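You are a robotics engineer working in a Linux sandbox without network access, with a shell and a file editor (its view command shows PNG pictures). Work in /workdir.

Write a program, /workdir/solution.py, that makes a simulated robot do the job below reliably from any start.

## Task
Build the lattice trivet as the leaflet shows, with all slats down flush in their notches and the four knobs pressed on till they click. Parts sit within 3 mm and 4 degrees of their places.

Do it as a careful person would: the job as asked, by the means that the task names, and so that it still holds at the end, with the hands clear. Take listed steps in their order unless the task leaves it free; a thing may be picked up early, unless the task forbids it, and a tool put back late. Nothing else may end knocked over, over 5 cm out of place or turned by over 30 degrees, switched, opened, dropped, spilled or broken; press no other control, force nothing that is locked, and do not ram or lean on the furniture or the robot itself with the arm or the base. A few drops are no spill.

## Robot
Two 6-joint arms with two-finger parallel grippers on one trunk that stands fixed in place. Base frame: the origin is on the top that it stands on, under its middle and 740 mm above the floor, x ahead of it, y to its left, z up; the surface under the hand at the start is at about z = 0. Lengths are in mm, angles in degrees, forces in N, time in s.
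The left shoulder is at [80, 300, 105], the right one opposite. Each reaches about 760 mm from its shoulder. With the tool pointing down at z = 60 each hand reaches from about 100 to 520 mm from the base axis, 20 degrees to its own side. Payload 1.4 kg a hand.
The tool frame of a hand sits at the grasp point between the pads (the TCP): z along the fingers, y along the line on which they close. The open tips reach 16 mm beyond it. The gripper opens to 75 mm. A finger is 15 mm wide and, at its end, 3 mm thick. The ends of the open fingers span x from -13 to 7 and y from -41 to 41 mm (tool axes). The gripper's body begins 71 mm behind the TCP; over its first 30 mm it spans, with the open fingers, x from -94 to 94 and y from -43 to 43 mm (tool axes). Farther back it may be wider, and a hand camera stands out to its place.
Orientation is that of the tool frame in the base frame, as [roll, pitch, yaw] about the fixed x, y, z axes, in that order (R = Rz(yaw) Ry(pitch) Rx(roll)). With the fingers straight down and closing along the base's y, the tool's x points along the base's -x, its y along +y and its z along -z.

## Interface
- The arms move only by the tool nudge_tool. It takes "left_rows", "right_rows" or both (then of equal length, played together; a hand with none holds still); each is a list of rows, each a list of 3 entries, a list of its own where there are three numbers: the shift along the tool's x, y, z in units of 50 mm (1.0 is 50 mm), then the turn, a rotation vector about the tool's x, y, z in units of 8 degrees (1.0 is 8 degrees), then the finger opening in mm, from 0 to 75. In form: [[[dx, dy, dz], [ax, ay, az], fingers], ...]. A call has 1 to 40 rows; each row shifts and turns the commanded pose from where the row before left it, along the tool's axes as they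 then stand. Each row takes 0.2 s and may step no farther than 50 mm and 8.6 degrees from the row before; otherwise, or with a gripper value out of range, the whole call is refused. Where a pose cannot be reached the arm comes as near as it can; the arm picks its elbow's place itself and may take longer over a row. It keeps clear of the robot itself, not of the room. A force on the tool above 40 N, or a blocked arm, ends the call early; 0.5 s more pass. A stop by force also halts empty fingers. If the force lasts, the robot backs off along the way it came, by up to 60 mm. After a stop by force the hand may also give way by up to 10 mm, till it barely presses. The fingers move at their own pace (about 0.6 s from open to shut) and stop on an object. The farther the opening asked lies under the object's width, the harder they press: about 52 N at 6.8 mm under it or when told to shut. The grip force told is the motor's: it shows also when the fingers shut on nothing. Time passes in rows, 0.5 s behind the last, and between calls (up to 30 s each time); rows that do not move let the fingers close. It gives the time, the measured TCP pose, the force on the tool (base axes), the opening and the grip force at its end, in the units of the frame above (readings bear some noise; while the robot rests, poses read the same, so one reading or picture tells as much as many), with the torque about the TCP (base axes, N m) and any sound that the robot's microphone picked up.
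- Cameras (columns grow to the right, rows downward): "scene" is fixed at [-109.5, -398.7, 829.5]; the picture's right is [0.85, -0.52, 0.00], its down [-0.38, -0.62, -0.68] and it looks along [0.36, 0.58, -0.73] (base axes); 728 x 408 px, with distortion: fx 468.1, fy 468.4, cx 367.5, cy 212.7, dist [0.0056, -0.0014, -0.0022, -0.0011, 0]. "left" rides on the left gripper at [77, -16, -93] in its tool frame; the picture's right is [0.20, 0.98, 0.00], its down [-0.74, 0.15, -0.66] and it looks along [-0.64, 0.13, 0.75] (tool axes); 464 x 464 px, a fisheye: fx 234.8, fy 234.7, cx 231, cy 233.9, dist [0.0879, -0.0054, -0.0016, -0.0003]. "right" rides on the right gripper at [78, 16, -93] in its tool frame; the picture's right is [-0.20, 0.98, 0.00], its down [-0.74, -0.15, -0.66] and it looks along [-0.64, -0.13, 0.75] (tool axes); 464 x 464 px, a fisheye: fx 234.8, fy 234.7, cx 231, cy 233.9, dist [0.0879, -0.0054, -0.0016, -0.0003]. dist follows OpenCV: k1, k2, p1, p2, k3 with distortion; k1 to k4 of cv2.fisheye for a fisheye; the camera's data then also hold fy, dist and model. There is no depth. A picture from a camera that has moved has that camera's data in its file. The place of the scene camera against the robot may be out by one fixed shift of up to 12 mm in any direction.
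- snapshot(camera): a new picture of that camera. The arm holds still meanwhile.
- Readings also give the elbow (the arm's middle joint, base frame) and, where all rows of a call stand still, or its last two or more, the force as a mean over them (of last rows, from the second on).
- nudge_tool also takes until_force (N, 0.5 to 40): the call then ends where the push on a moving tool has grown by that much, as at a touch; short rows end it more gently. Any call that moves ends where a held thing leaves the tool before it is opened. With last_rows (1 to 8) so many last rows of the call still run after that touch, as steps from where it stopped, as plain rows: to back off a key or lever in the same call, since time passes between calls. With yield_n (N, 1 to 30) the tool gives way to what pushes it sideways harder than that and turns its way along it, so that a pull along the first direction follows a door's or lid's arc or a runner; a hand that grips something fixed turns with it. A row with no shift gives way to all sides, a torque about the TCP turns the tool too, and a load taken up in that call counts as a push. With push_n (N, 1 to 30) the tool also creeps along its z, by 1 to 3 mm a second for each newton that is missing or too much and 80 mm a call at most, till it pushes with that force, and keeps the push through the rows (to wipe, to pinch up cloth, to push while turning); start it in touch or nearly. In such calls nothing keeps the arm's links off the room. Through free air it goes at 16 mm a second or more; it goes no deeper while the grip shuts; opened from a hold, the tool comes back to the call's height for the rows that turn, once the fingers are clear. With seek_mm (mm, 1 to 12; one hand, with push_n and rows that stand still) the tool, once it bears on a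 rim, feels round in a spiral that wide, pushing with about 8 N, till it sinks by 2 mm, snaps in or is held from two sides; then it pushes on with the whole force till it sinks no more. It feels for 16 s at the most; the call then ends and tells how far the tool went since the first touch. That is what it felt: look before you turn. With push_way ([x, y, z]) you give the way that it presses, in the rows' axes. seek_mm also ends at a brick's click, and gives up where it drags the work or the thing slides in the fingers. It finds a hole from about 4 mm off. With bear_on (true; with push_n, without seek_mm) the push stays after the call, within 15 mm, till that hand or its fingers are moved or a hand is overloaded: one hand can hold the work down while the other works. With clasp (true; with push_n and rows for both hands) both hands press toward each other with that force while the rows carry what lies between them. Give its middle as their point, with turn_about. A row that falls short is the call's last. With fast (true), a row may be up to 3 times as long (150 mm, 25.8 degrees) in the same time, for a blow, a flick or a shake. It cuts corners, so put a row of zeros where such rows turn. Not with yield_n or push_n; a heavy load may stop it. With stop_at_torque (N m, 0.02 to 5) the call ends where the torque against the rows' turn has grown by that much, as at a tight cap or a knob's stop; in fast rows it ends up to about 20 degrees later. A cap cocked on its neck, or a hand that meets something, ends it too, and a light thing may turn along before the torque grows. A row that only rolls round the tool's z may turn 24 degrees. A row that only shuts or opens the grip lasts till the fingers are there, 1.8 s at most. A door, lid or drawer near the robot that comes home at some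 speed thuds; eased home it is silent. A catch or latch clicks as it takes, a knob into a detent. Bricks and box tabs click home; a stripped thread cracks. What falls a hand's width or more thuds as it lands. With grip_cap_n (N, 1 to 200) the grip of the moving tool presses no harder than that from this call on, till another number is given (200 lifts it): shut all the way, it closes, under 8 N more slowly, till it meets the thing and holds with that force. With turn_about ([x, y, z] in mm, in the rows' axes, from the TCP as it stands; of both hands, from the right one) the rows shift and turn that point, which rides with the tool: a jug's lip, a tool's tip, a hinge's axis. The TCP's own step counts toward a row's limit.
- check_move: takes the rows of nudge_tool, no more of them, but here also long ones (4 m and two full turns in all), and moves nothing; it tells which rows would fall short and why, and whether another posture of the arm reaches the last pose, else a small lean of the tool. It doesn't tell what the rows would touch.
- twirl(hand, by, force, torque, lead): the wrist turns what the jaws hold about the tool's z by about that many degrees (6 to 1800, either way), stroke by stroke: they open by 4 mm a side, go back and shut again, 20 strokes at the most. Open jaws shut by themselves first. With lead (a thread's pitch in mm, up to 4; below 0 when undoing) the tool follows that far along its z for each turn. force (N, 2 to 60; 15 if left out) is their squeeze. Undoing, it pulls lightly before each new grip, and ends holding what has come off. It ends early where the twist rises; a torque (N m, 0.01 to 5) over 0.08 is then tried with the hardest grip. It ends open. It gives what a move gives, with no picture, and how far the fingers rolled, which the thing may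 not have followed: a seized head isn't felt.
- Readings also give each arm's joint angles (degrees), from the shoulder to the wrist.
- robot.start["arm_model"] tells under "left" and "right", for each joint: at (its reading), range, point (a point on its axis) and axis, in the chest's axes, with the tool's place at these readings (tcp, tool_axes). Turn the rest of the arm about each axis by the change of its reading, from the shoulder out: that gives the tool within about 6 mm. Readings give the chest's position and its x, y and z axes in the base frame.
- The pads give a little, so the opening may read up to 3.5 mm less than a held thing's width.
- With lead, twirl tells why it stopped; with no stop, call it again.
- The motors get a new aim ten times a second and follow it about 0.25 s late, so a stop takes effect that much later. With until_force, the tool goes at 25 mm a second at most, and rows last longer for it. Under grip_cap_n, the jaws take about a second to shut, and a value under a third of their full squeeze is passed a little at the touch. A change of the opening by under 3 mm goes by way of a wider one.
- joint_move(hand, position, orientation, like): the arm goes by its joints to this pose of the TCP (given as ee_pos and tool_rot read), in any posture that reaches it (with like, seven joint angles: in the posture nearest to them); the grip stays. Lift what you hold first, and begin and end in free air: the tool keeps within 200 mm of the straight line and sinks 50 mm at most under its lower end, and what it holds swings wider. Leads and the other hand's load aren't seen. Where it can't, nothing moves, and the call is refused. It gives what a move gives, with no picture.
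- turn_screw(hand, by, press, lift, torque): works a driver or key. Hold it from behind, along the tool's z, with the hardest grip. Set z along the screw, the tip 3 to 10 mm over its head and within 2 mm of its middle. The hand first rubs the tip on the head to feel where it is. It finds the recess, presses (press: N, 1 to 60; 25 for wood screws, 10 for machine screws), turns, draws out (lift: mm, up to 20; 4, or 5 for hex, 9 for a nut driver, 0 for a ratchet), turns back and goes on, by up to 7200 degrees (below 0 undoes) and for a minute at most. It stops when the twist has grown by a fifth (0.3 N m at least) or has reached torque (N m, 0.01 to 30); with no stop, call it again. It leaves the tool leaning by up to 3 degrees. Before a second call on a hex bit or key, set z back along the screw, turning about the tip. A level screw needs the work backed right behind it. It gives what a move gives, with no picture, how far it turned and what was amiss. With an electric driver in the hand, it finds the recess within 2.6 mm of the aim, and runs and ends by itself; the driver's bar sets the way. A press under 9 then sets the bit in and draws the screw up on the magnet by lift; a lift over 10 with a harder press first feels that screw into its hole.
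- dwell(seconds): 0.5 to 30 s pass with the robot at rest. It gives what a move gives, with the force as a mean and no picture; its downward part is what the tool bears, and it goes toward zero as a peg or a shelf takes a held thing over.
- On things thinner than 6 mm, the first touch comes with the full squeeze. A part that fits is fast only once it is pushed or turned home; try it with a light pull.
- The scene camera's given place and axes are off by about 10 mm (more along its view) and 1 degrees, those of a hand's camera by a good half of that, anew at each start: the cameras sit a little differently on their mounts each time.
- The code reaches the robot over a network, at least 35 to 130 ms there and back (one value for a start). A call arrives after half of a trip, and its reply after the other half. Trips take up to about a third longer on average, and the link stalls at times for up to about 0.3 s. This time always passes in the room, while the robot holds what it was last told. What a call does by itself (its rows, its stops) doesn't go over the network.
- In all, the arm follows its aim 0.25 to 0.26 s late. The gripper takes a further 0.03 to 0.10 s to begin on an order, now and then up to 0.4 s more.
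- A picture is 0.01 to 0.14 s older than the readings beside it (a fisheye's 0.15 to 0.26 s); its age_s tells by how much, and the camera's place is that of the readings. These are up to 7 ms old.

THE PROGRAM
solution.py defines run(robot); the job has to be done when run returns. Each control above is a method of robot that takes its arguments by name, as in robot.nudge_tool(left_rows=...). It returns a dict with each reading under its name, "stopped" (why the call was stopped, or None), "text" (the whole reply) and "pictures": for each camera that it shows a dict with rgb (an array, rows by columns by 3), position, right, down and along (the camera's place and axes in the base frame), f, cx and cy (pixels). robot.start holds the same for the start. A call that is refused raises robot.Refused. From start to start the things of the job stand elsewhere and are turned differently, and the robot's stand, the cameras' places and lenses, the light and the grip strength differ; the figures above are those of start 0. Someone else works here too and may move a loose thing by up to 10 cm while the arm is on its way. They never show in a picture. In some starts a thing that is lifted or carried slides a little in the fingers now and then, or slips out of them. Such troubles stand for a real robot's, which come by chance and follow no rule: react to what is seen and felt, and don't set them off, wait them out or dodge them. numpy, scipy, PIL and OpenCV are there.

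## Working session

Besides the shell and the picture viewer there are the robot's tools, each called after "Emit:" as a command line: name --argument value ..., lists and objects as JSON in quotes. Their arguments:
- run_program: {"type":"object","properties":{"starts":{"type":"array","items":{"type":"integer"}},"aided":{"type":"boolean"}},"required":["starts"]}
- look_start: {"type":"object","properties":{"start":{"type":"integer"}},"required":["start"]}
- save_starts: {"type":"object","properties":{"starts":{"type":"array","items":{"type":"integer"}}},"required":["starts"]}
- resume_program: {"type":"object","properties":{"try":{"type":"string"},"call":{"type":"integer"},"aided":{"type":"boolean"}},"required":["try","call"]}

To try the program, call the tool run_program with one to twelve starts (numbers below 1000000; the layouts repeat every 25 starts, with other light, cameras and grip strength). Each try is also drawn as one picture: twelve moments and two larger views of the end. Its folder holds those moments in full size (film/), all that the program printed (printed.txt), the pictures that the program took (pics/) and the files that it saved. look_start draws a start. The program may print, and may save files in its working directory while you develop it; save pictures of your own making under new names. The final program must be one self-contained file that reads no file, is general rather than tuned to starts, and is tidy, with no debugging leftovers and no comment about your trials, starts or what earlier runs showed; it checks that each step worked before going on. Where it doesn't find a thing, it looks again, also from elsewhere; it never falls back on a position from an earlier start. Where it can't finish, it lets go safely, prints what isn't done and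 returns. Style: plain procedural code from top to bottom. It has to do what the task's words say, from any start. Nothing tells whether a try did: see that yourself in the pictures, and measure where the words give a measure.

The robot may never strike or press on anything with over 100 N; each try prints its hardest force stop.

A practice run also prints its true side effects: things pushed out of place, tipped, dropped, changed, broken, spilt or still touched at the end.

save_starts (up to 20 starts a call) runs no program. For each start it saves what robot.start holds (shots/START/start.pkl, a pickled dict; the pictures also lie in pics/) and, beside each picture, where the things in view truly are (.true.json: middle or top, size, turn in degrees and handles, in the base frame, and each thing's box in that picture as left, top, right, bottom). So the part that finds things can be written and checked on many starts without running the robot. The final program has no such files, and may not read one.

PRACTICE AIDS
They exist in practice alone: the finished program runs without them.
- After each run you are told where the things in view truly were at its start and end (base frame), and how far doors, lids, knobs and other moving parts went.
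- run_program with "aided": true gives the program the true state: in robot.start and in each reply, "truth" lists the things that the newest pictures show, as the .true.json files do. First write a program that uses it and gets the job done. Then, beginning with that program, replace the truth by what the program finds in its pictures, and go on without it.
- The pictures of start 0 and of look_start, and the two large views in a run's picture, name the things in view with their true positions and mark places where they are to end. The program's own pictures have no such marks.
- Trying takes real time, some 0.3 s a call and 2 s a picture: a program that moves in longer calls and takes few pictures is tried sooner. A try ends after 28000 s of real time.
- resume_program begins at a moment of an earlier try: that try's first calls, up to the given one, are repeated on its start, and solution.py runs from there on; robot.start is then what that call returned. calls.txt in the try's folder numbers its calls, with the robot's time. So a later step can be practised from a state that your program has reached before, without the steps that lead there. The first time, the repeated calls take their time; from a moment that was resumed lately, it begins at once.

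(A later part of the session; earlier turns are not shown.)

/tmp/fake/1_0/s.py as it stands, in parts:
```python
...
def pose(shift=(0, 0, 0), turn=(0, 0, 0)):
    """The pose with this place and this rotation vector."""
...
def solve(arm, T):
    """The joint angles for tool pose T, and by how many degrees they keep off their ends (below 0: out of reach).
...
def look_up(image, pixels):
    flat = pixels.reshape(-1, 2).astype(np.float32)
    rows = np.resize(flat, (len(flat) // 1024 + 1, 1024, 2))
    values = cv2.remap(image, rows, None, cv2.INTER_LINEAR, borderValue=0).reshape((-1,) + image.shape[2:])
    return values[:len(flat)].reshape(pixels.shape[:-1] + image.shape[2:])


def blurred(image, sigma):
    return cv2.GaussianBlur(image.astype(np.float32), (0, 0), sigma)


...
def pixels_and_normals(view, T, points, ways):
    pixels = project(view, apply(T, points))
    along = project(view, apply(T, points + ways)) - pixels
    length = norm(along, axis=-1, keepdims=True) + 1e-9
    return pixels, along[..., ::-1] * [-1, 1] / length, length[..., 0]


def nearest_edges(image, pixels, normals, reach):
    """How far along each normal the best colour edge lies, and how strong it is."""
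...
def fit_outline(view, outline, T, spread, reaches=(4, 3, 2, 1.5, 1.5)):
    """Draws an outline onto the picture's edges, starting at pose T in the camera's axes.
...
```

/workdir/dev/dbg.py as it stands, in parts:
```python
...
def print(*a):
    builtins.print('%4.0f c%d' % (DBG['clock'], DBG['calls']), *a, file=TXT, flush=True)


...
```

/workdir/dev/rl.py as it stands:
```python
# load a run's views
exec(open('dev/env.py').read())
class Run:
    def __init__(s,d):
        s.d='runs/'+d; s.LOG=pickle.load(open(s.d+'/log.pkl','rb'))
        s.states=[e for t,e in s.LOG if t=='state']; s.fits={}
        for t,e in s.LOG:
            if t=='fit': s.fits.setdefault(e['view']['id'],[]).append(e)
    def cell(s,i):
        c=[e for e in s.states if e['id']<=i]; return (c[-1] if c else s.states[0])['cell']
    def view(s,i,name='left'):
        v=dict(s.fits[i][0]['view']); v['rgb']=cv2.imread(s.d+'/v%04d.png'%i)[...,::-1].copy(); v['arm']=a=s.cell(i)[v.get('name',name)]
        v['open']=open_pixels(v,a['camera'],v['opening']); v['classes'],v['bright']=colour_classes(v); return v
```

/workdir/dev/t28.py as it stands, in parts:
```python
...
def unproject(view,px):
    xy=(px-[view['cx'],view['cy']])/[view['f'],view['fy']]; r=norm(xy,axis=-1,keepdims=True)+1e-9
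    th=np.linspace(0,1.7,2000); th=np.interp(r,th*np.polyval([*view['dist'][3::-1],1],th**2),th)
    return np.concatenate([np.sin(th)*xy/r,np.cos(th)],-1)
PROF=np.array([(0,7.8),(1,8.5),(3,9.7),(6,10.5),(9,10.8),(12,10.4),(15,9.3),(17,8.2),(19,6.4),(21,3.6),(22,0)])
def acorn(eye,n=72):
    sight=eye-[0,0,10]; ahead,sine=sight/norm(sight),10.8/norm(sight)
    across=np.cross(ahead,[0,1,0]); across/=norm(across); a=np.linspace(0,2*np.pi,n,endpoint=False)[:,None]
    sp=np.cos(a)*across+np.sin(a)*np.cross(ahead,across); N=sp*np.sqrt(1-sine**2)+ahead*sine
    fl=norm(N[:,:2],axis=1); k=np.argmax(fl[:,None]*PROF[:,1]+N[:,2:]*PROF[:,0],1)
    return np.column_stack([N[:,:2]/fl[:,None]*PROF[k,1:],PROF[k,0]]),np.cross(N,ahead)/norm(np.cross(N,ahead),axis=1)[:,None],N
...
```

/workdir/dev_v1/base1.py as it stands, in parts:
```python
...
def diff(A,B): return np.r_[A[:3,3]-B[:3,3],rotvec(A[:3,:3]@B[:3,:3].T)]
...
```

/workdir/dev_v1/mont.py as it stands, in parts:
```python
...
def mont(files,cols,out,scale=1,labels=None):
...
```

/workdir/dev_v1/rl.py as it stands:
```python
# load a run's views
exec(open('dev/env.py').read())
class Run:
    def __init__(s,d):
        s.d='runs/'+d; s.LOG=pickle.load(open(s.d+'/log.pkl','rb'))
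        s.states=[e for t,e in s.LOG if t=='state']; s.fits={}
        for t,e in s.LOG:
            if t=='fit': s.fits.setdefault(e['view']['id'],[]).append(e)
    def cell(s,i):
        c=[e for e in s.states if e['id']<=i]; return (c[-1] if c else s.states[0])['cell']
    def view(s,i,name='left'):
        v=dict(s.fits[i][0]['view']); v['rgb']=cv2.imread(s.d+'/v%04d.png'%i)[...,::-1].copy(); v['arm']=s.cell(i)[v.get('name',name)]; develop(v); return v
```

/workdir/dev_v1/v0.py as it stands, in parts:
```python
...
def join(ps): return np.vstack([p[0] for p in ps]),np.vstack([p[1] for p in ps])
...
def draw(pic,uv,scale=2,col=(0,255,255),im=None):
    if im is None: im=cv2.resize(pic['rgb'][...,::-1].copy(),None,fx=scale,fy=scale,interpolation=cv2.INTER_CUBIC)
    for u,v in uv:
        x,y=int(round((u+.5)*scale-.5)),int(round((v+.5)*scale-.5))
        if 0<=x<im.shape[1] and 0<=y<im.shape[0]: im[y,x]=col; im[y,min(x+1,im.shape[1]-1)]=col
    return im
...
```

View /workdir/dev/a.png

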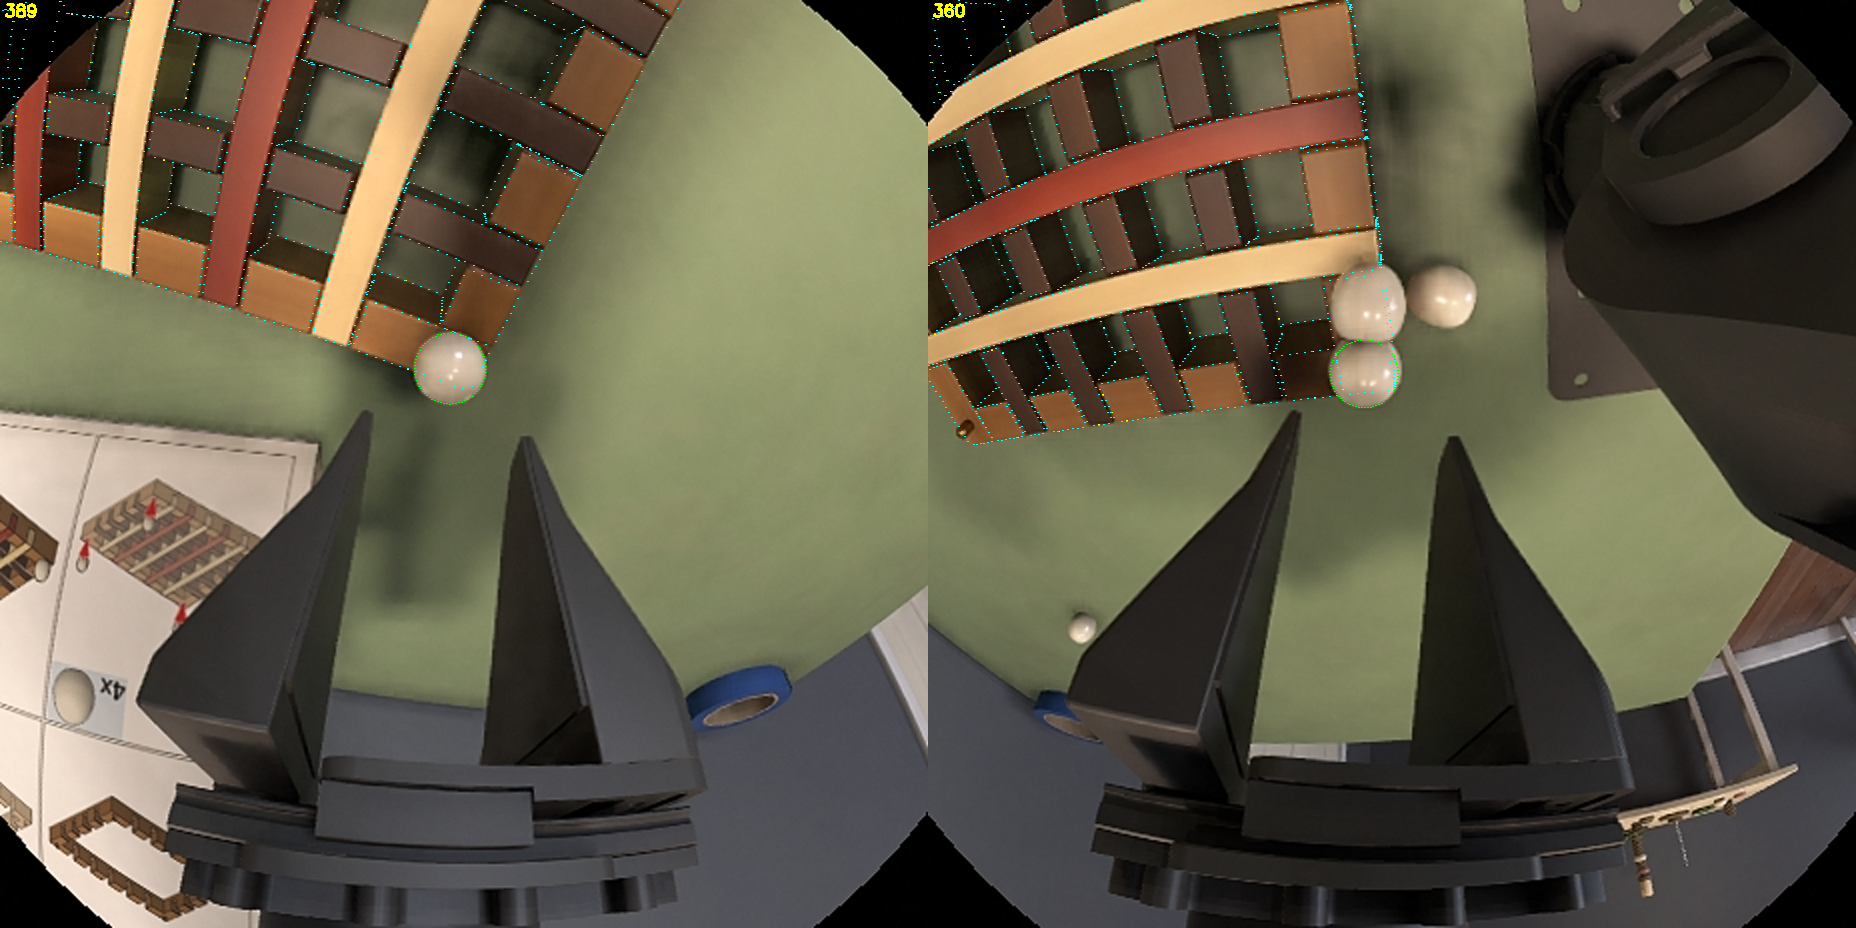

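```bash
cd /workdir; export OMP_NUM_THREADS=1 OPENBLAS_NUM_THREADS=1; cat > dev/tk.py <<'E'
# tk.py RUN [name] : truth of the knobs over time (only changes)
import pickle,sys
L=pickle.load(open('runs/%s/log.pkl'%sys.argv[1],'rb')); nm=sys.argv[2] if len(sys.argv)>2 else 'knob'; seen=set()
for t,e in L:
    if t=='truth':
        out=[]
        for x in e['things']:
            if nm in x['name']:
                k=(tuple(x['centre']),x['tilt'],tuple(x['size']))
                if k not in seen: seen.add(k); out.append('%s t%s y%s %s'%([int(v) for v in x['centre']],x['tilt'],int(x['yaw']),[int(v) for v in x['size']]))
        if out: print(e['id'],' | '.join(out))
E
python3 dev/tk.py 015_start0 | tail -50; sed -n '720,760p;790,822p' runs/015_start0/log.txt | grep -v "fit v" | cut -c1-260; grep "RAW.*seek" runs/015_start0/log.txt | cut -c300-1200
```

```text
7 [435, 531, 11] t0 y125 [22, 21, 22] | [434, 429, 11] t0 y57 [22, 21, 22] | [359, 482, 11] t0 y67 [22, 21, 22] | [349, 429, 11] t0 y111 [22, 21, 22]
273 [164, 351, 68] t1 y-171 [22, 21, 22]
275 [166, 352, 58] t1 y-171 [22, 21, 22]
277 [164, 351, 60] t1 y-171 [22, 21, 22]
279 [163, 350, 47] t1 y-171 [22, 21, 22]
285 [160, 340, 41] t36 y177 [22, 21, 22]
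288 [160, 341, 41] t34 y178 [22, 21, 22]
300 [163, 350, 70] t3 y56 [22, 21, 22]
302 [164, 349, 62] t2 y56 [22, 21, 22] | [159, 341, 41] t36 y177 [22, 21, 22]
304 [165, 351, 61] t2 y56 [22, 21, 22] | [159, 340, 41] t36 y177 [22, 21, 22]
306 [164, 351, 65] t2 y56 [22, 21, 22]
308 [165, 350, 62] t2 y56 [22, 21, 22]
310 [156, 337, 59] t4 y56 [22, 21, 22] | [154, 333, 39] t78 y156 [22, 21, 22]
312 [167, 353, 67] t2 y56 [22, 21, 22] | [137, 340, 11] t84 y-100 [22, 21, 22]
314 [165, 351, 65] t2 y56 [22, 21, 22]
316 [164, 349, 64] t2 y56 [22, 21, 22]
318 [163, 350, 64] t2 y56 [22, 21, 22]
320 [164, 349, 65] t2 y56 [22, 21, 22]
322 [164, 350, 50] t2 y56 [22, 21, 22]
328 [161, 342, 42] t31 y55 [22, 21, 22]
331 [158, 328, 38] t102 y-47 [22, 21, 22]
343 [161, 352, 65] t1 y104 [22, 21, 22]
345 [166, 351, 58] t2 y105 [22, 21, 22]
347 [164, 348, 62] t2 y105 [22, 21, 22]
349 [163, 345, 66] t1 y105 [22, 21, 22]
351 [163, 347, 64] t1 y105 [22, 21, 22]
353 [162, 347, 50] t1 y105 [22, 21, 22] | [158, 328, 38] t106 y-56 [22, 21, 22]
355 [163, 348, 47] t1 y105 [22, 21, 22] | [158, 328, 38] t104 y-52 [22, 21, 22]
360 [163, 346, 46] t6 y105 [22, 21, 22] | [158, 327, 38] t106 y-55 [22, 21, 22]
372 [335, 336, 82] t1 y-8 [22, 21, 22]
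374 [343, 338, 61] t2 y-8 [22, 21, 22]
376 [343, 335, 60] t2 y-8 [22, 21, 22]
378 [343, 337, 62] t2 y-8 [22, 21, 22]
380 [344, 338, 50] t2 y-8 [22, 21, 22]
386 [344, 338, 48] t2 y-8 [22, 21, 22] | [162, 346, 46] t8 y105 [22, 21, 22] | [157, 327, 38] t105 y-54 [22, 21, 22]
389 [343, 337, 42] t21 y-9 [22, 21, 22]
 701 c347   MISS [ 2.47 -0.06  8.6   0.25  0.19 -0.01] frame (244,226,85) load [-6.38 -0.84 32.9  -0.11 -0.33  0.14]
 705 c348    move 7 z75 miss [ 0.06 -0.34 -0.54 -0.04 -0.03 -0.02] F [0.6, -1.0, -1.2] w 19.8
 705 c349   MISS [-1.81 -0.32 14.43 -0.01  0.03  0.02] frame (244,226,85) load [-5.   -0.76 30.82 -0.11 -0.33  0.14]
 709 c350    move 7 z73 miss [-0.53 -0.41 -0.97 -0.2   0.07  0.22] F [-0.1, -1.3, -0.2] w 19.8
 709 c351   MISS [-0.86  0.09 12.23  0.01  0.15  0.18] frame (244,226,85) load [-4.78 -0.68 30.51 -0.11 -0.33  0.14]
 713 c352    move 7 z60 miss [-0.93 -0.43 -1.27 -0.12  0.05  0.09] F [0.5, 0.2, -1.1] w 19.8
 713 c352   HEIGHT -1.3
 713 c353   MISS [-2.97  0.76  6.36 -0.07  0.16  0.22] frame (244,225,85) load [-2.4  -0.41 22.88 -0.11 -0.33  0.14]
 732 c354    KEYS {'the left tool went since the first touch': '[-0.2, 0.4, 0.0]'}
 732 c354    RAW {'push_n': 25, 'seek_mm': 3, 'push_way': [np.float64(0.003271742726532944), np.float64(-0.014602988486938931), np.float64(0.9998880179434005)]} clock: 731.9 | left_ee_pos: [155.2, 349.4, 52.7] | left_tool_rot: [178.9, 0.2, -116.2] | left_conta
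 732 c355   MISS [ 1.92  0.27 -1.33 -2.29  1.15  0.18] frame (242,225,84) load [-7.11 -0.9  27.36 -0.11 -0.33  0.14]
 734 c356    RAW {} clock: 734.5 | left_ee_pos: [155.7, 356.1, 47.6] | left_tool_rot: [177.6, 1.3, -116.2] | left_contact_force: [0.9, -0.5, 1.8] | left_mean force: [-0.68, 0.48, 3.58] | left_ft_torque: [-0.06, 0.03, 0.03] | left_grip_width: 37.9 | left_finger
 736 c357    RAW {} clock: 736.2 | left_ee_pos: [156.4, 355.1, 87.4] | left_tool_rot: [177.2, 0.9, -116.3] | left_contact_force: [-0.6, 1.3, -1.8] | left_ft_torque: [-0.01, -0.06, -0.05] | left_grip_width: 37.9 | left_finger_force: 0.0 | left_joint angles: [-3
 738 c360       colour knob 0.80 seen 1.00
 738 c360 PLACED knob [-0.15  0.19 -4.39 -0.   -0.    0.  ]
 738 c360 BUILT knob
 738 c360 PLAN knob left (435,522,138) x0/l0 cost 5 True cpu 0.1
 744 c362    move 15 z85 miss [-1.85  2.26  6.46  0.57 -0.45  0.29] F [0.6, 1.8, 1.2] w 37.9
 744 c363    parts k(438,522,0)0.93 k(572,320,0)0.45 cpu 0.1
 776 c378   MISS [-0.16  0.69 13.27 -0.07  0.06 -0.  ] frame (245,226,84) load [ 5.5  -0.45 26.02 -0.01 -0.27 -0.18]
 780 c379    move 7 z53 miss [ 0.84  0.52  0.96 -0.06 -0.25 -0.  ] F [-0.3, 0.1, -0.1] w 19.0
 780 c379   HEIGHT 0.9
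 780 c380   MISS [ 0.77  0.65  1.36 -0.12 -0.28  0.03] frame (245,226,84) load [ 5.62 -0.42 25.79 -0.01 -0.27 -0.18]
 783 c381    move 3 z45 miss [ 0.26  0.11  6.18  0.   -0.18 -0.07] F [0.4, 0.8, 4.4] w 19.0
 783 c381   HEIGHT -1.8
 785 c382    move 3 z37 miss [ 0.36  0.16 13.78  0.01 -0.28 -0.07] F [4.0, 1.0, 10.1] w 19.0
 785 c382   HEIGHT -2.3
 787 c383    move 3 z29 miss [ 0.14  0.11 21.27  0.05 -0.98 -0.07] F [2.8, 0.9, 14.4] w 19.0
 787 c383   HEIGHT -2.8
 789 c384    move 3 z21 miss [ 0.05  0.46 28.57  0.07 -1.28  0.03] F [2.4, 1.0, 19.4] w 19.0
 789 c384   HEIGHT -3.6
 792 c385    move 10 z48 miss [ 1.21  0.74  4.91  0.05 -0.98 -0.07] F [-2.0, 0.3, -1.0] w 19.0
 792 c386   MISS [ 1.49  0.73  0.36 -0.01 -1.   -0.  ] frame (245,226,84) load [ 5.73 -0.41 25.67 -0.01 -0.27 -0.18]
 797 c388    move 4 z84 miss [-1.81 -0.07 -1.02 -0.02  0.23 -0.07] F [-2.2, 0.8, -2.1] w 37.8
 797 c389       colour knob 0.87 seen 1.00
 797 c389 PLACED knob [ 0.14  0.36 -3.62 -0.    0.    0.  ]
 797 c389 BUILT knob
n force: [0.61, -0.05, 9.84] | left_ft_torque: [0.04, -0.18, 0.06] | left_grip_width: 19.8 | left_finger_force: 52.2 | left_joint angles: [-36.6, -27.4, 0.0, 141.8, 66.0, 91.1, 27.2] | left_elbow: [-22.3, 238.3, 337.0] | right_ee_pos: [250.2, -300.3, 374.1] | right_tool_rot: [179.7, 55.0, 179.7] | right_contact_force: [0.2, -0.6, -0.3] | right_mean force: [-0.03, -0.04, -0.04] | right_ft_torque: [-0.02, -0.01, 0.02] | right_grip_width: 74.9 | right_finger_force: 0.0 | right_joint angles: [-0.3, -30.3, 0.0, 75.5, 79.7, 89.7, 0.0] | right_elbow: [-56.3, -300.0, 333.0] | left joints allow a turn about the tool's z of: [10.0, -70.0] | the left tool went since the first touch: [-0.2, 0.4, 0.0] | chest position: [0.1, 0.1, 104.9] | chest axes: [[1.0, 0.0, 0.0001], [0.0, 1.0, 0.0002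], [-0.0001, -0.0002, 1.0]]
```

```bash
cd /workdir; export OMP_NUM_THREADS=1 OPENBLAS_NUM_THREADS=1; cat > dev/t29.py <<'E'
# on-table knob pictures: edge rays
__name__='x'; exec(open('dev/t28.py').read())
import re
data=[]
for d in sorted(glob.glob('runs/015_start*')):
    R=Run(d[5:]); tr={e['id']:e['things'] for t,e in R.LOG if t=='truth'}
    for i,es in R.fits.items():
        if len(es)==1 and len(es[0]['pts'])==72 and es[0]['view']['opening']>30:
            v=R.view(i); W=v['pose']@es[0]['T']
            ks=[x for x in tr.get(i,[]) if 'knob' in x['name']]
            if not ks: continue
            k=min(ks,key=lambda x:norm(np.array(x['centre'][:2])-W[:2,3]))
            if norm(np.array(k['centre'][:2])-W[:2,3])>25: continue
            data.append(dict(run=d[14:],id=i,view={a:b for a,b in v.items() if a not in('arm','classes','bright')},T=es[0]['T'],tilt=k['tilt'],z=k['centre'][2],c=k['centre']))
print(len(data)); pickle.dump(data,open('/tmp/knobs.pkl','wb'))
print([(x['run'],x['id'],x['tilt']) for x in data])
E
python3 dev/t29.py
```

```text
110
[('0', 264, 0), ('0', 266, 0), ('0', 291, 0), ('0', 293, 0), ('0', 334, 0), ('0', 336, 0), ('0', 363, 0), ('0', 365, 0), ('1', 279, 0), ('1', 281, 0), ('1', 298, 0), ('1', 300, 0), ('1', 317, 0), ('1', 319, 0), ('1', 342, 0), ('1', 344, 0), ('1', 413, 0), ('1', 415, 0), ('1', 428, 0), ('1', 430, 0), ('10', 296, 0), ('10', 298, 0), ('10', 306, 0), ('10', 308, 0), ('10', 316, 0), ('10', 318, 0), ('10', 351, 0), ('10', 353, 0), ('10', 361, 102), ('10', 363, 102), ('10', 390, 0), ('10', 392, 0), ('13', 34, 0), ('13', 36, 0), ('13', 61, 0), ('13', 63, 0), ('13', 76, 0), ('13', 78, 0), ('13', 103, 0), ('13', 105, 0), ('13', 118, 0), ('13', 120, 0), ('13', 143, 0), ('13', 145, 0), ('2', 332, 0), ('2', 334, 0), ('2', 412,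 0), ('2', 414, 0), ('2', 439, 0), ('2', 441, 0), ('2', 454, 0), ('2', 464, 0), ('2', 474, 0), ('2', 481, 0), ('20', 34, 0), ('20', 36, 0), ('20', 59, 0), ('20', 61, 0), ('20', 76, 0), ('20', 99, 0), ('20', 109, 0), ('20', 111, 0), ('20', 142, 0), ('20', 144, 0), ('20', 160, 0), ('20', 170, 0), ('20', 172, 0), ('20', 200, 0), ('20', 202, 0), ('20', 218, 0), ('20', 220, 0), ('21', 452, 0), ('23', 294, 0), ('23', 296, 0), ('23', 326, 0), ('23', 344, 0), ('23', 354, 123), ('23', 356, 123), ('23', 430, 0), ('23', 432, 0), ('3', 34, 0), ('3', 36, 0), ('3', 61, 0), ('3', 63, 0), ('3', 117, 102), ('3', 119, 102), ('3', 136, 102), ('3', 138, 102), ('5', 291, 0), ('5', 293, 0), ('5', 316, 0), ('5', 318, 0), ('5', 343, 0), ('5', 345, 0), ('5', 368, 0), ('5', 370, 0), ('7', 34, 0), ('7', 36, 0), ('7', 59, 0), ('7', 61, 0), ('7', 93, 0), ('7', 95, 0), ('7', 120, 0), ('7', 122, 0), ('8', 391, 0), ('8', 393, 0), ('8', 416, 0), ('8', 418, 0), ('8', 443, 0), ('8', 445, 0)]
```

```bash
cd /workdir; export OMP_NUM_THREADS=1 OPENBLAS_NUM_THREADS=1; cat > dev/t30.py <<'E'
__name__='x'; exec(open('dev/t28.py').read())
D=[x for x in pickle.load(open('/tmp/knobs.pkl','rb')) if x['tilt']==0]
obs=[]
for x in D:
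    v=x['view']; T,h,s=fit_outline(v,lambda e:acorn(e)[:2],x['T'],[3,3,3,.001,.001,.001])
    W=v['pose']@T; T=inv(v['pose'])@pose(W[:3,3])
    eye=inv(T)[:3,3]; pts,ways,N=acorn(eye)
    px,nm,_=pixels_and_normals(v,T,pts,ways); off,st=nearest_edges(blurred(v['rgb'],.6),px,nm,2); e=px+nm*off[:,None]
    ok=(look_up(v['open'],px)>.99)&(st>8)
    ray=unproject(v,e)@T[:3,:3]; n2=np.cross(ray,ways); n2/=norm(n2,axis=1)[:,None]; n2*=np.sign((n2*N).sum(1))[:,None]
    if s>.6: obs.append(dict(n=n2[ok],h=(n2@eye)[ok],z=W[2,3],run=x['run'],id=x['id'],dist=norm(eye),el=np.degrees(np.arcsin((eye[2]-10)/norm(eye-[0,0,10]))),s=s,W=W))
print(len(obs))
for o in obs[:200]: print('%s:%d z%.1f d%.0f el%.0f s%.2f'%(o['run'],o['id'],o['z'],o['dist'],o['el'],o['s']),end=' | ')
pickle.dump(obs,open('/tmp/kobs.pkl','wb'))
nodes=np.arange(-50,51,10.)
def res(x):
    H=x[:len(nodes)]; out=[]
    for o,p in zip(obs,x[len(nodes):].reshape(-1,3)):
        el=np.degrees(np.arcsin(o['n'][:,2]))
        out+=[(o['h']-o['n']@(p+[0,0,10])-np.interp(el,nodes,H))/.15,[(o['z']+p[2])/1.]]
    return np.concatenate(out+[np.diff(H,2)/.5])
x=np.r_[[10.8]*len(nodes),np.zeros(3*len(obs))]
for it in range(6):
    r=res(x); J=np.array([(res(x+d*1e-3)-r)/1e-3 for d in np.eye(len(x))]).T if it==0 else J
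    w=1/(1+(r/1.5)**2); x=x-np.linalg.solve((J.T*w)@J+1e-6*np.eye(len(x)),(J.T*w)@r)
print(); print(np.median(abs(r))*.15)
m=np.max(np.cos(np.radians(nodes))[:,None]*PROF[:,1]+np.sin(np.radians(nodes))[:,None]*(PROF[:,0]-10),1)
print(nodes); print(x[:len(nodes)]); print(m); z=np.array([o['z'] for o in obs])+x[len(nodes):].reshape(-1,3)[:,2]; print('z',z.mean(),z.std()); print(z)
E
python3 dev/t30.py
```

```text
75
0:264 z-8.4 d185 el68 s0.69 | 0:266 z-2.8 d144 el64 s0.85 | 0:291 z-13.1 d190 el69 s0.89 | 0:293 z-7.5 d143 el63 s0.69 | 0:334 z-6.8 d182 el61 s0.94 | 0:336 z-4.3 d147 el56 s0.82 | 0:363 z-27.8 d217 el66 s0.61 | 1:279 z-11.7 d209 el68 s0.75 | 1:281 z-44.3 d206 el64 s0.62 | 1:298 z-8.6 d201 el66 s0.62 | 1:319 z-4.1 d137 el53 s0.65 | 1:342 z-18.3 d215 el71 s0.68 | 1:344 z-17.8 d166 el66 s0.64 | 1:428 z-38.0 d243 el62 s0.72 | 10:390 z-2.6 d192 el63 s0.85 | 10:392 z-0.8 d159 el59 s0.93 | 13:34 z-28.1 d224 el70 s0.67 | 13:36 z-14.5 d156 el64 s0.64 | 13:61 z-1.7 d181 el37 s0.82 | 13:63 z0.1 d145 el26 s0.74 | 13:76 z-5.3 d203 el56 s0.83 | 13:103 z-1.4 d176 el35 s0.81 | 13:105 z-0.8 d146 el22 s0.82 | 13:118 z-6.3 d197 el59 s0.76 | 13:145 z-1.1 d134 el10 s0.81 | 2:332 z-2.8 d179 el52 s0.85 | 2:334 z-0.6 d146 el44 s0.94 | 2:414 z-2.6 d149 el69 s0.94 | 2:439 z-1.9 d173 el40 s0.89 | 2:441 z-1.1 d143 el28 s0.92 | 2:454 z-7.1 d201 el56 s0.62 | 2:464 z-5.0 d193 el57 s0.76 | 2:474 z-3.5 d190 el57 s0.88 | 20:34 z-19.7 d212 el74 s0.82 | 20:36 z-12.3 d153 el69 s0.62 | 20:59 z-1.4 d170 el37 s0.97 | 20:61 z-1.5 d147 el25 s0.93 | 20:111 z-9.5 d139 el47 s0.69 | 20:142 z-2.9 d168 el35 s0.75 | 20:144 z-1.0 d137 el23 s0.89 | 20:170 z-28.2 d222 el65 s0.69 | 20:172 z-9.0 d137 el56 s0.74 | 20:200 z-0.4 d159 el30 s0.78 | 20:202 z-1.5 d140 el17 s0.67 | 20:218 z-9.5 d202 el66 s0.81 | 21:452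 z-0.7 d142 el25 s0.90 | 23:294 z-8.3 d194 el61 s0.83 | 23:296 z-4.0 d156 el55 s0.81 | 23:430 z-3.8 d181 el49 s0.83 | 23:432 z-4.0 d155 el44 s0.68 | 3:34 z-8.6 d194 el63 s0.85 | 3:36 z-6.8 d158 el58 s0.81 | 3:61 z-13.5 d210 el65 s0.75 | 3:63 z-5.5 d150 el58 s0.81 | 5:291 z-6.6 d179 el62 s0.88 | 5:316 z-3.5 d175 el61 s1.00 | 5:318 z-3.1 d146 el56 s0.90 | 5:343 z-6.0 d180 el61 s0.89 | 5:345 z-19.0 d160 el57 s0.61 | 5:368 z-3.6 d175 el62 s0.89 | 5:370 z-2.9 d146 el57 s0.82 | 7:34 z-10.7 d191 el62 s0.82 | 7:36 z-7.5 d154 el56 s0.78 | 7:59 z-9.3 d185 el61 s0.81 | 7:61 z-6.8 d152 el55 s0.81 | 7:93 z-10.2 d187 el61 s0.78 | 7:95 z-6.7 d152 el55 s0.75 | 7:120 z-8.9 d188 el62 s0.81 | 7:122 z-5.8 d152 el55 s0.72 | 8:391 z-9.0 d197 el61 s0.96 | 8:393 z-6.7 d163 el56 s0.78 | 8:416 z-13.5 d206 el62 s0.65 | 8:418 z-8.1 d160 el57 s0.72 | 8:443 z-17.0 d211 el62 s0.76 | 8:445 z-11.1 d161 el57 s0.78 | 
0.14223292269073795
[-50. -40. -30. -20. -10.   0.  10.  20.  30.  40.  50.]
[10.17 10.15  9.88  9.83  9.73  9.61  9.61  9.82 10.15 10.5  11.1 ]
[12.67 12.4  11.9  11.51 11.04 10.8  10.59 10.46 10.6  10.78 11.01]
z 6.048492553879374 6.581697805754895
[ 12.51  10.33   5.26   5.86   9.47   7.17  -3.8   12.68 -26.27  14.98   6.09   3.2   -2.11 -15.8   14.89  12.61  -5.06   0.42   9.09   5.84  13.64   8.13   4.14  12.73   0.56  12.22   8.53  10.79
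   8.87   4.55  13.56  12.96  13.63   1.29   1.17   7.41   3.59  -0.66   5.5    3.63  -6.1    1.72   6.77   1.99  10.86   3.94  10.36   8.27   9.33   7.72   9.99   6.54   6.64   7.23   9.6   11.5
   8.72  10.75  -5.14  11.98  10.28   6.6    4.55   6.8    4.7    5.99   5.28   8.67   6.34  10.55   8.17   9.06   5.17   3.59   1.61]
```

```bash
cd /workdir; export OMP_NUM_THREADS=1 OPENBLAS_NUM_THREADS=1; cat > dev/t31.py <<'E'
__name__='x'; exec(open('dev/t28.py').read())
D=[x for x in pickle.load(open('/tmp/knobs.pkl','rb')) if x['tilt']==0]
want=[('0',293),('1',344),('10',392),('13',36),('13',63),('13',145),('2',414),('20',36),('3',36),('5',318),('7',61),('8',445)]
ims=[]
for x in D:
    if (x['run'],x['id']) not in want: continue
    v=x['view']; W=v['pose']@x['T']; e=v['pose'][:3,3]; c=W[:3,3]+[0,0,11]; c=e+(c-e)*(e[2]-10)/(e[2]-c[2]); T=inv(v['pose'])@pose(c-[0,0,10])
    T,h,s=fit_outline(v,lambda e:acorn(e)[:2],T,[3,3,.01,.001,.001,.001])
    eye=inv(T)[:3,3]; pts,ways,N=acorn(eye); px,nm,_=pixels_and_normals(v,T,pts,ways); off,st=nearest_edges(blurred(v['rgb'],.6),px,nm,3); e=px+nm*off[:,None]
    c=px.mean(0).astype(int); h_=30; sc=8; im=draw(v,px,sc); im=draw(None,e[st>6],sc,(0,0,255),im); ims.append(im[(c[1]-h_)*sc:(c[1]+h_)*sc,(c[0]-h_)*sc:(c[0]+h_)*sc])
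mont(ims,4,'dev/a.png',1,[str(k) for k in want])
E
python3 dev/t31.py
```

```text
(no output)
```

View /workdir/dev/a.png

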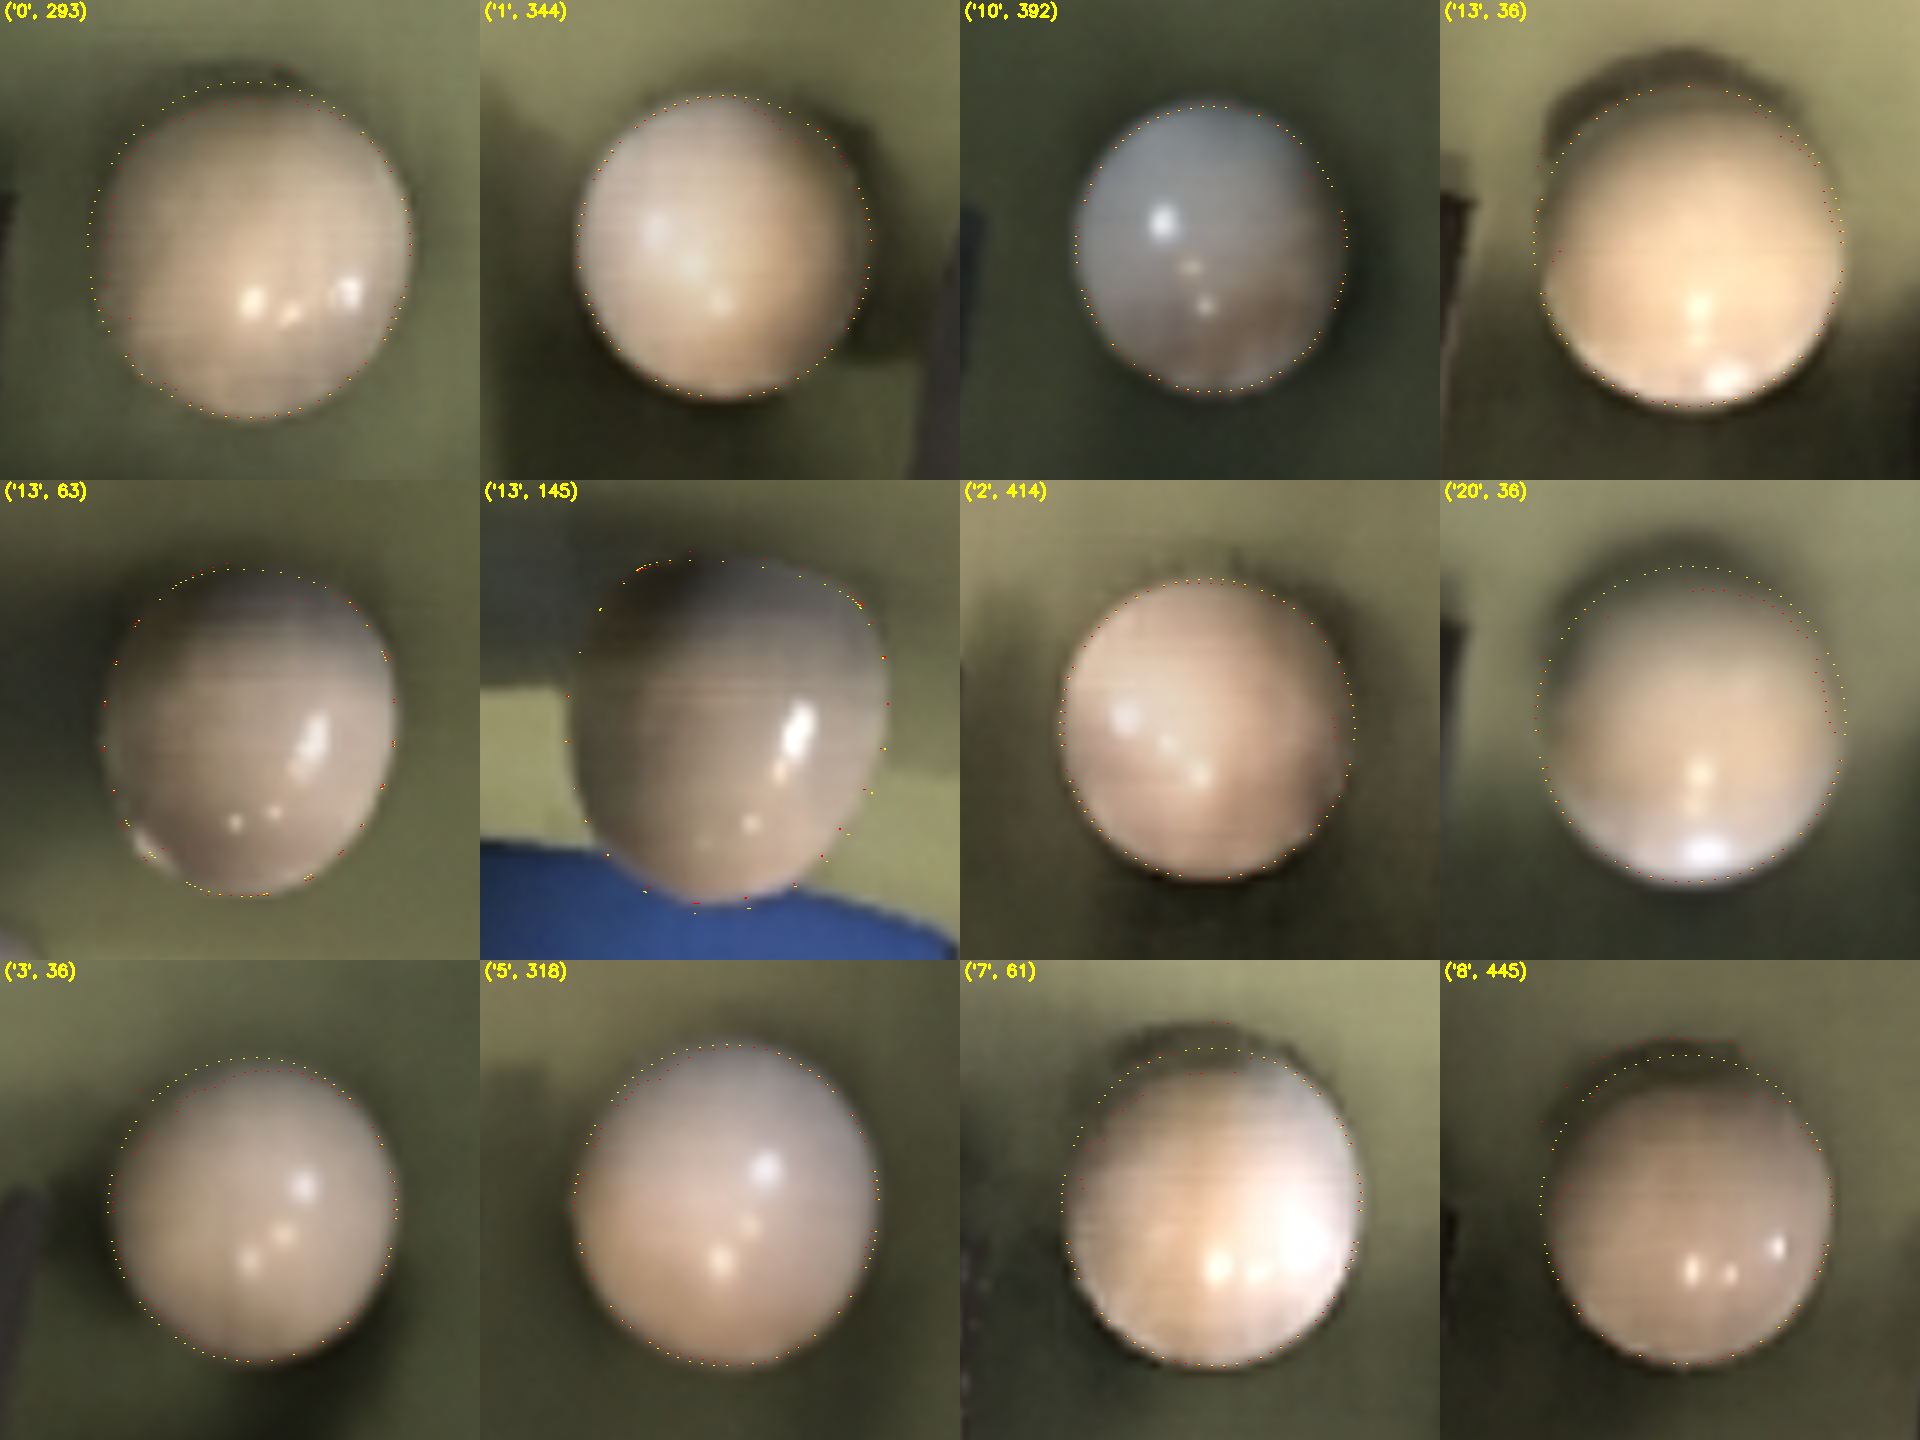

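```bash
cd /workdir; ls runs/015_start1 | grep -v "^[vm]0"; cat runs/015_start1/printed.txt | tail -20; sed -n '660,704p' runs/015_start1/log.txt | grep -v "fit v" | cut -c1-200;  grep "RAW" runs/015_start1/log.txt | sed 's/right_ee_pos.*right_elbow//' | cut -c1-1100; python3 dev/tk.py 015_start1 | sed -n '/^35[0-9]/,/^38/p'
```

```text
calls.txt
film
film.png
log.pkl
log.txt
pics
printed.txt
solution.py
 652 c351   MISS [-6.26  0.35 30.28  0.32 -0.14  0.16] frame (328,195,42) load [ 5.42 -0.21 25.97 -0.61 16.17  0.03]
 656 c352    move 7 z65 miss [ 0.79  0.21 -4.8  -0.08  0.42 -0.05] F [2.8, -1.3, 0.3] w 20.4
 656 c353   MISS [-2.22  0.13 15.04 -0.3  -0.29 -0.16] frame (328,195,42) load [ 7.43  0.21 19.3  -0.61 16.17  0.03]
 660 c354    move 7 z58 miss [ 0.22 -0.   -3.85 -0.02  0.23  0.11] F [-1.1, -0.3, -0.9] w 20.4
 660 c355   MISS [-0.65  0.13  9.39 -0.13 -0.18  0.12] frame (328,194,42) load [ 7.58  0.24 18.82 -0.61 16.17  0.03]
 664 c356    move 7 z58 miss [ 0.23  0.28 -3.19 -0.07  0.28  0.15] F [0.4, -0.9, -1.6] w 20.4
 664 c357   MISS [-0.39  0.   10.05 -0.33 -0.14  0.17] frame (328,194,42) load [ 7.7   0.26 18.48 -0.61 16.17  0.03]
 667 c358    move 7 z44 miss [ 0.73  0.02  1.47 -0.08  0.18  0.11] F [1.3, -0.7, 1.0] w 20.4
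 667 c358   HEIGHT 1.5
 667 c359   MISS [-0.45  0.35  1.51 -0.18 -0.1   0.14] frame (328,194,42) load [ 7.71  0.23 18.36 -0.61 16.17  0.03]
 686 c360    KEYS {'the left tool went since the first touch': '[0.3, -0.1, -0.8]'}
 686 c360    RAW {'push_n': 25, 'seek_mm': 3, 'push_way': [np.float64(-0.27653631784920274), np.float64(0.014839308868292012), np.float64(0.960888890466903)]} clock: 685.7 | left_ee_pos: [467.0, 200.4
 686 c361   MISS [-1.13  0.87  0.67  0.03  2.66 -0.99] frame (328,194,43) load [ 7.59  0.15 18.67 -0.61 16.17  0.03]
 688 c362    RAW {} clock: 688.0 | left_ee_pos: [472.6, 198.1, 43.9] | left_tool_rot: [-179.3, -18.7, 65.1] | left_contact_force: [-3.1, -1.2, 7.7] | left_mean force: [-3.09, -0.75, 7.96] | left_ft_to
 690 c363    RAW {} clock: 689.6 | left_ee_pos: [466.4, 198.8, 64.0] | left_tool_rot: [-176.4, -16.1, 64.9] | left_contact_force: [-4.4, 1.2, -2.1] | left_ft_torque: [0.05, -0.09, 0.0] | left_grip_wid
 694 c366    move 3 z69 miss [ 1.77 -1.39  1.39 -0.2  -0.43 -0.14] F [3.7, -3.2, 1.6] w 37.8
 694 c367       colour knob 0.79 seen 1.00
 694 c367 PLACED knob [ 0.2  -0.43 -1.53  0.    0.   -0.  ]
 694 c367 BUILT knob
 694 c367 PLAN knob right (438,-290,0) x0/l-1 cost 35 False cpu 0.9
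 686 c360    RAW {'push_n': 25, 'seek_mm': 3, 'push_way': [np.float64(-0.27653631784920274), np.float64(0.014839308868292012), np.float64(0.960888890466903)]} clock: 685.7 | left_ee_pos: [467.0, 200.4, 43.7] | left_tool_rot: [-177.7, -18.6, 64.5] | left_contact_force: [-4.5, -1.4, 8.9] | left_mean force: [-1.58, -2.37, 9.81] | left_ft_torque: [0.02, 0.07, -0.02] | left_grip_width: 20.4 | left_finger_force: 51.0 | left_joint angles: [26.8, 36.1, 0.0, 80.9, 65.9, 108.6, -87.8] | left_elbow: [219.1, 221.3, 317.9] | : [-50.7, -300.2, 334.4] | left joints allow a turn about the tool's z of: [30.0, -210.0] | the left tool went since the first touch: [0.3, -0.1, -0.8] | chest position: [0.0, 0.2, 105.1] | chest axes: [[1.0, 0.0, 0.0001], [0.0, 1.0, 0.0001], [-0.0001, -0.0001, 1.0]]
 688 c362    RAW {} clock: 688.0 | left_ee_pos: [472.6, 198.1, 43.9] | left_tool_rot: [-179.3, -18.7, 65.1] | left_contact_force: [-3.1, -1.2, 7.7] | left_mean force: [-3.09, -0.75, 7.96] | left_ft_torque: [0.08, 0.1, 0.02] | left_grip_width: 37.8 | left_finger_force: 0.1 | left_joint angles: [26.8, 36.1, 0.0, 80.8, 64.5, 108.7, -87.8] | left_elbow: [219.1, 221.3, 317.9] | : [-50.7, -300.2, 334.4] | left joints allow a turn about the tool's z of: [30.0, -210.0] | chest position: [0.0, 0.2, 105.1] | chest axes: [[1.0, 0.0, 0.0001], [0.0, 1.0, 0.0001], [-0.0001, -0.0001, 1.0]]
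 690 c363    RAW {} clock: 689.6 | left_ee_pos: [466.4, 198.8, 64.0] | left_tool_rot: [-176.4, -16.1, 64.9] | left_contact_force: [-4.4, 1.2, -2.1] | left_ft_torque: [0.05, -0.09, 0.0] | left_grip_width: 37.8 | left_finger_force: 0.0 | left_joint angles: [26.1, 36.3, 0.0, 74.9, 72.8, 106.0, -87.9] | left_elbow: [219.4, 223.1, 317.8] | : [-50.7, -300.2, 334.4] | left joints allow a turn about the tool's z of: [20.0, -210.0] | chest position: [0.0, 0.2, 105.1] | chest axes: [[1.0, 0.0, 0.0], [0.0, 1.0, 0.0], [0.0, 0.0, 1.0]]
351 [470, 213, 76] t0 y51 [22, 21, 22]
353 [468, 207, 54] t1 y51 [22, 21, 22]
355 [467, 205, 48] t1 y51 [22, 21, 22]
357 [467, 205, 49] t1 y51 [22, 21, 22]
359 [467, 205, 40] t1 y51 [22, 21, 22]
361 [468, 205, 40] t1 y50 [22, 21, 22]
367 [468, 206, 39] t0 y50 [22, 21, 22]
420 [194, 355, 11] t0 y-81 [22, 21, 22]
```

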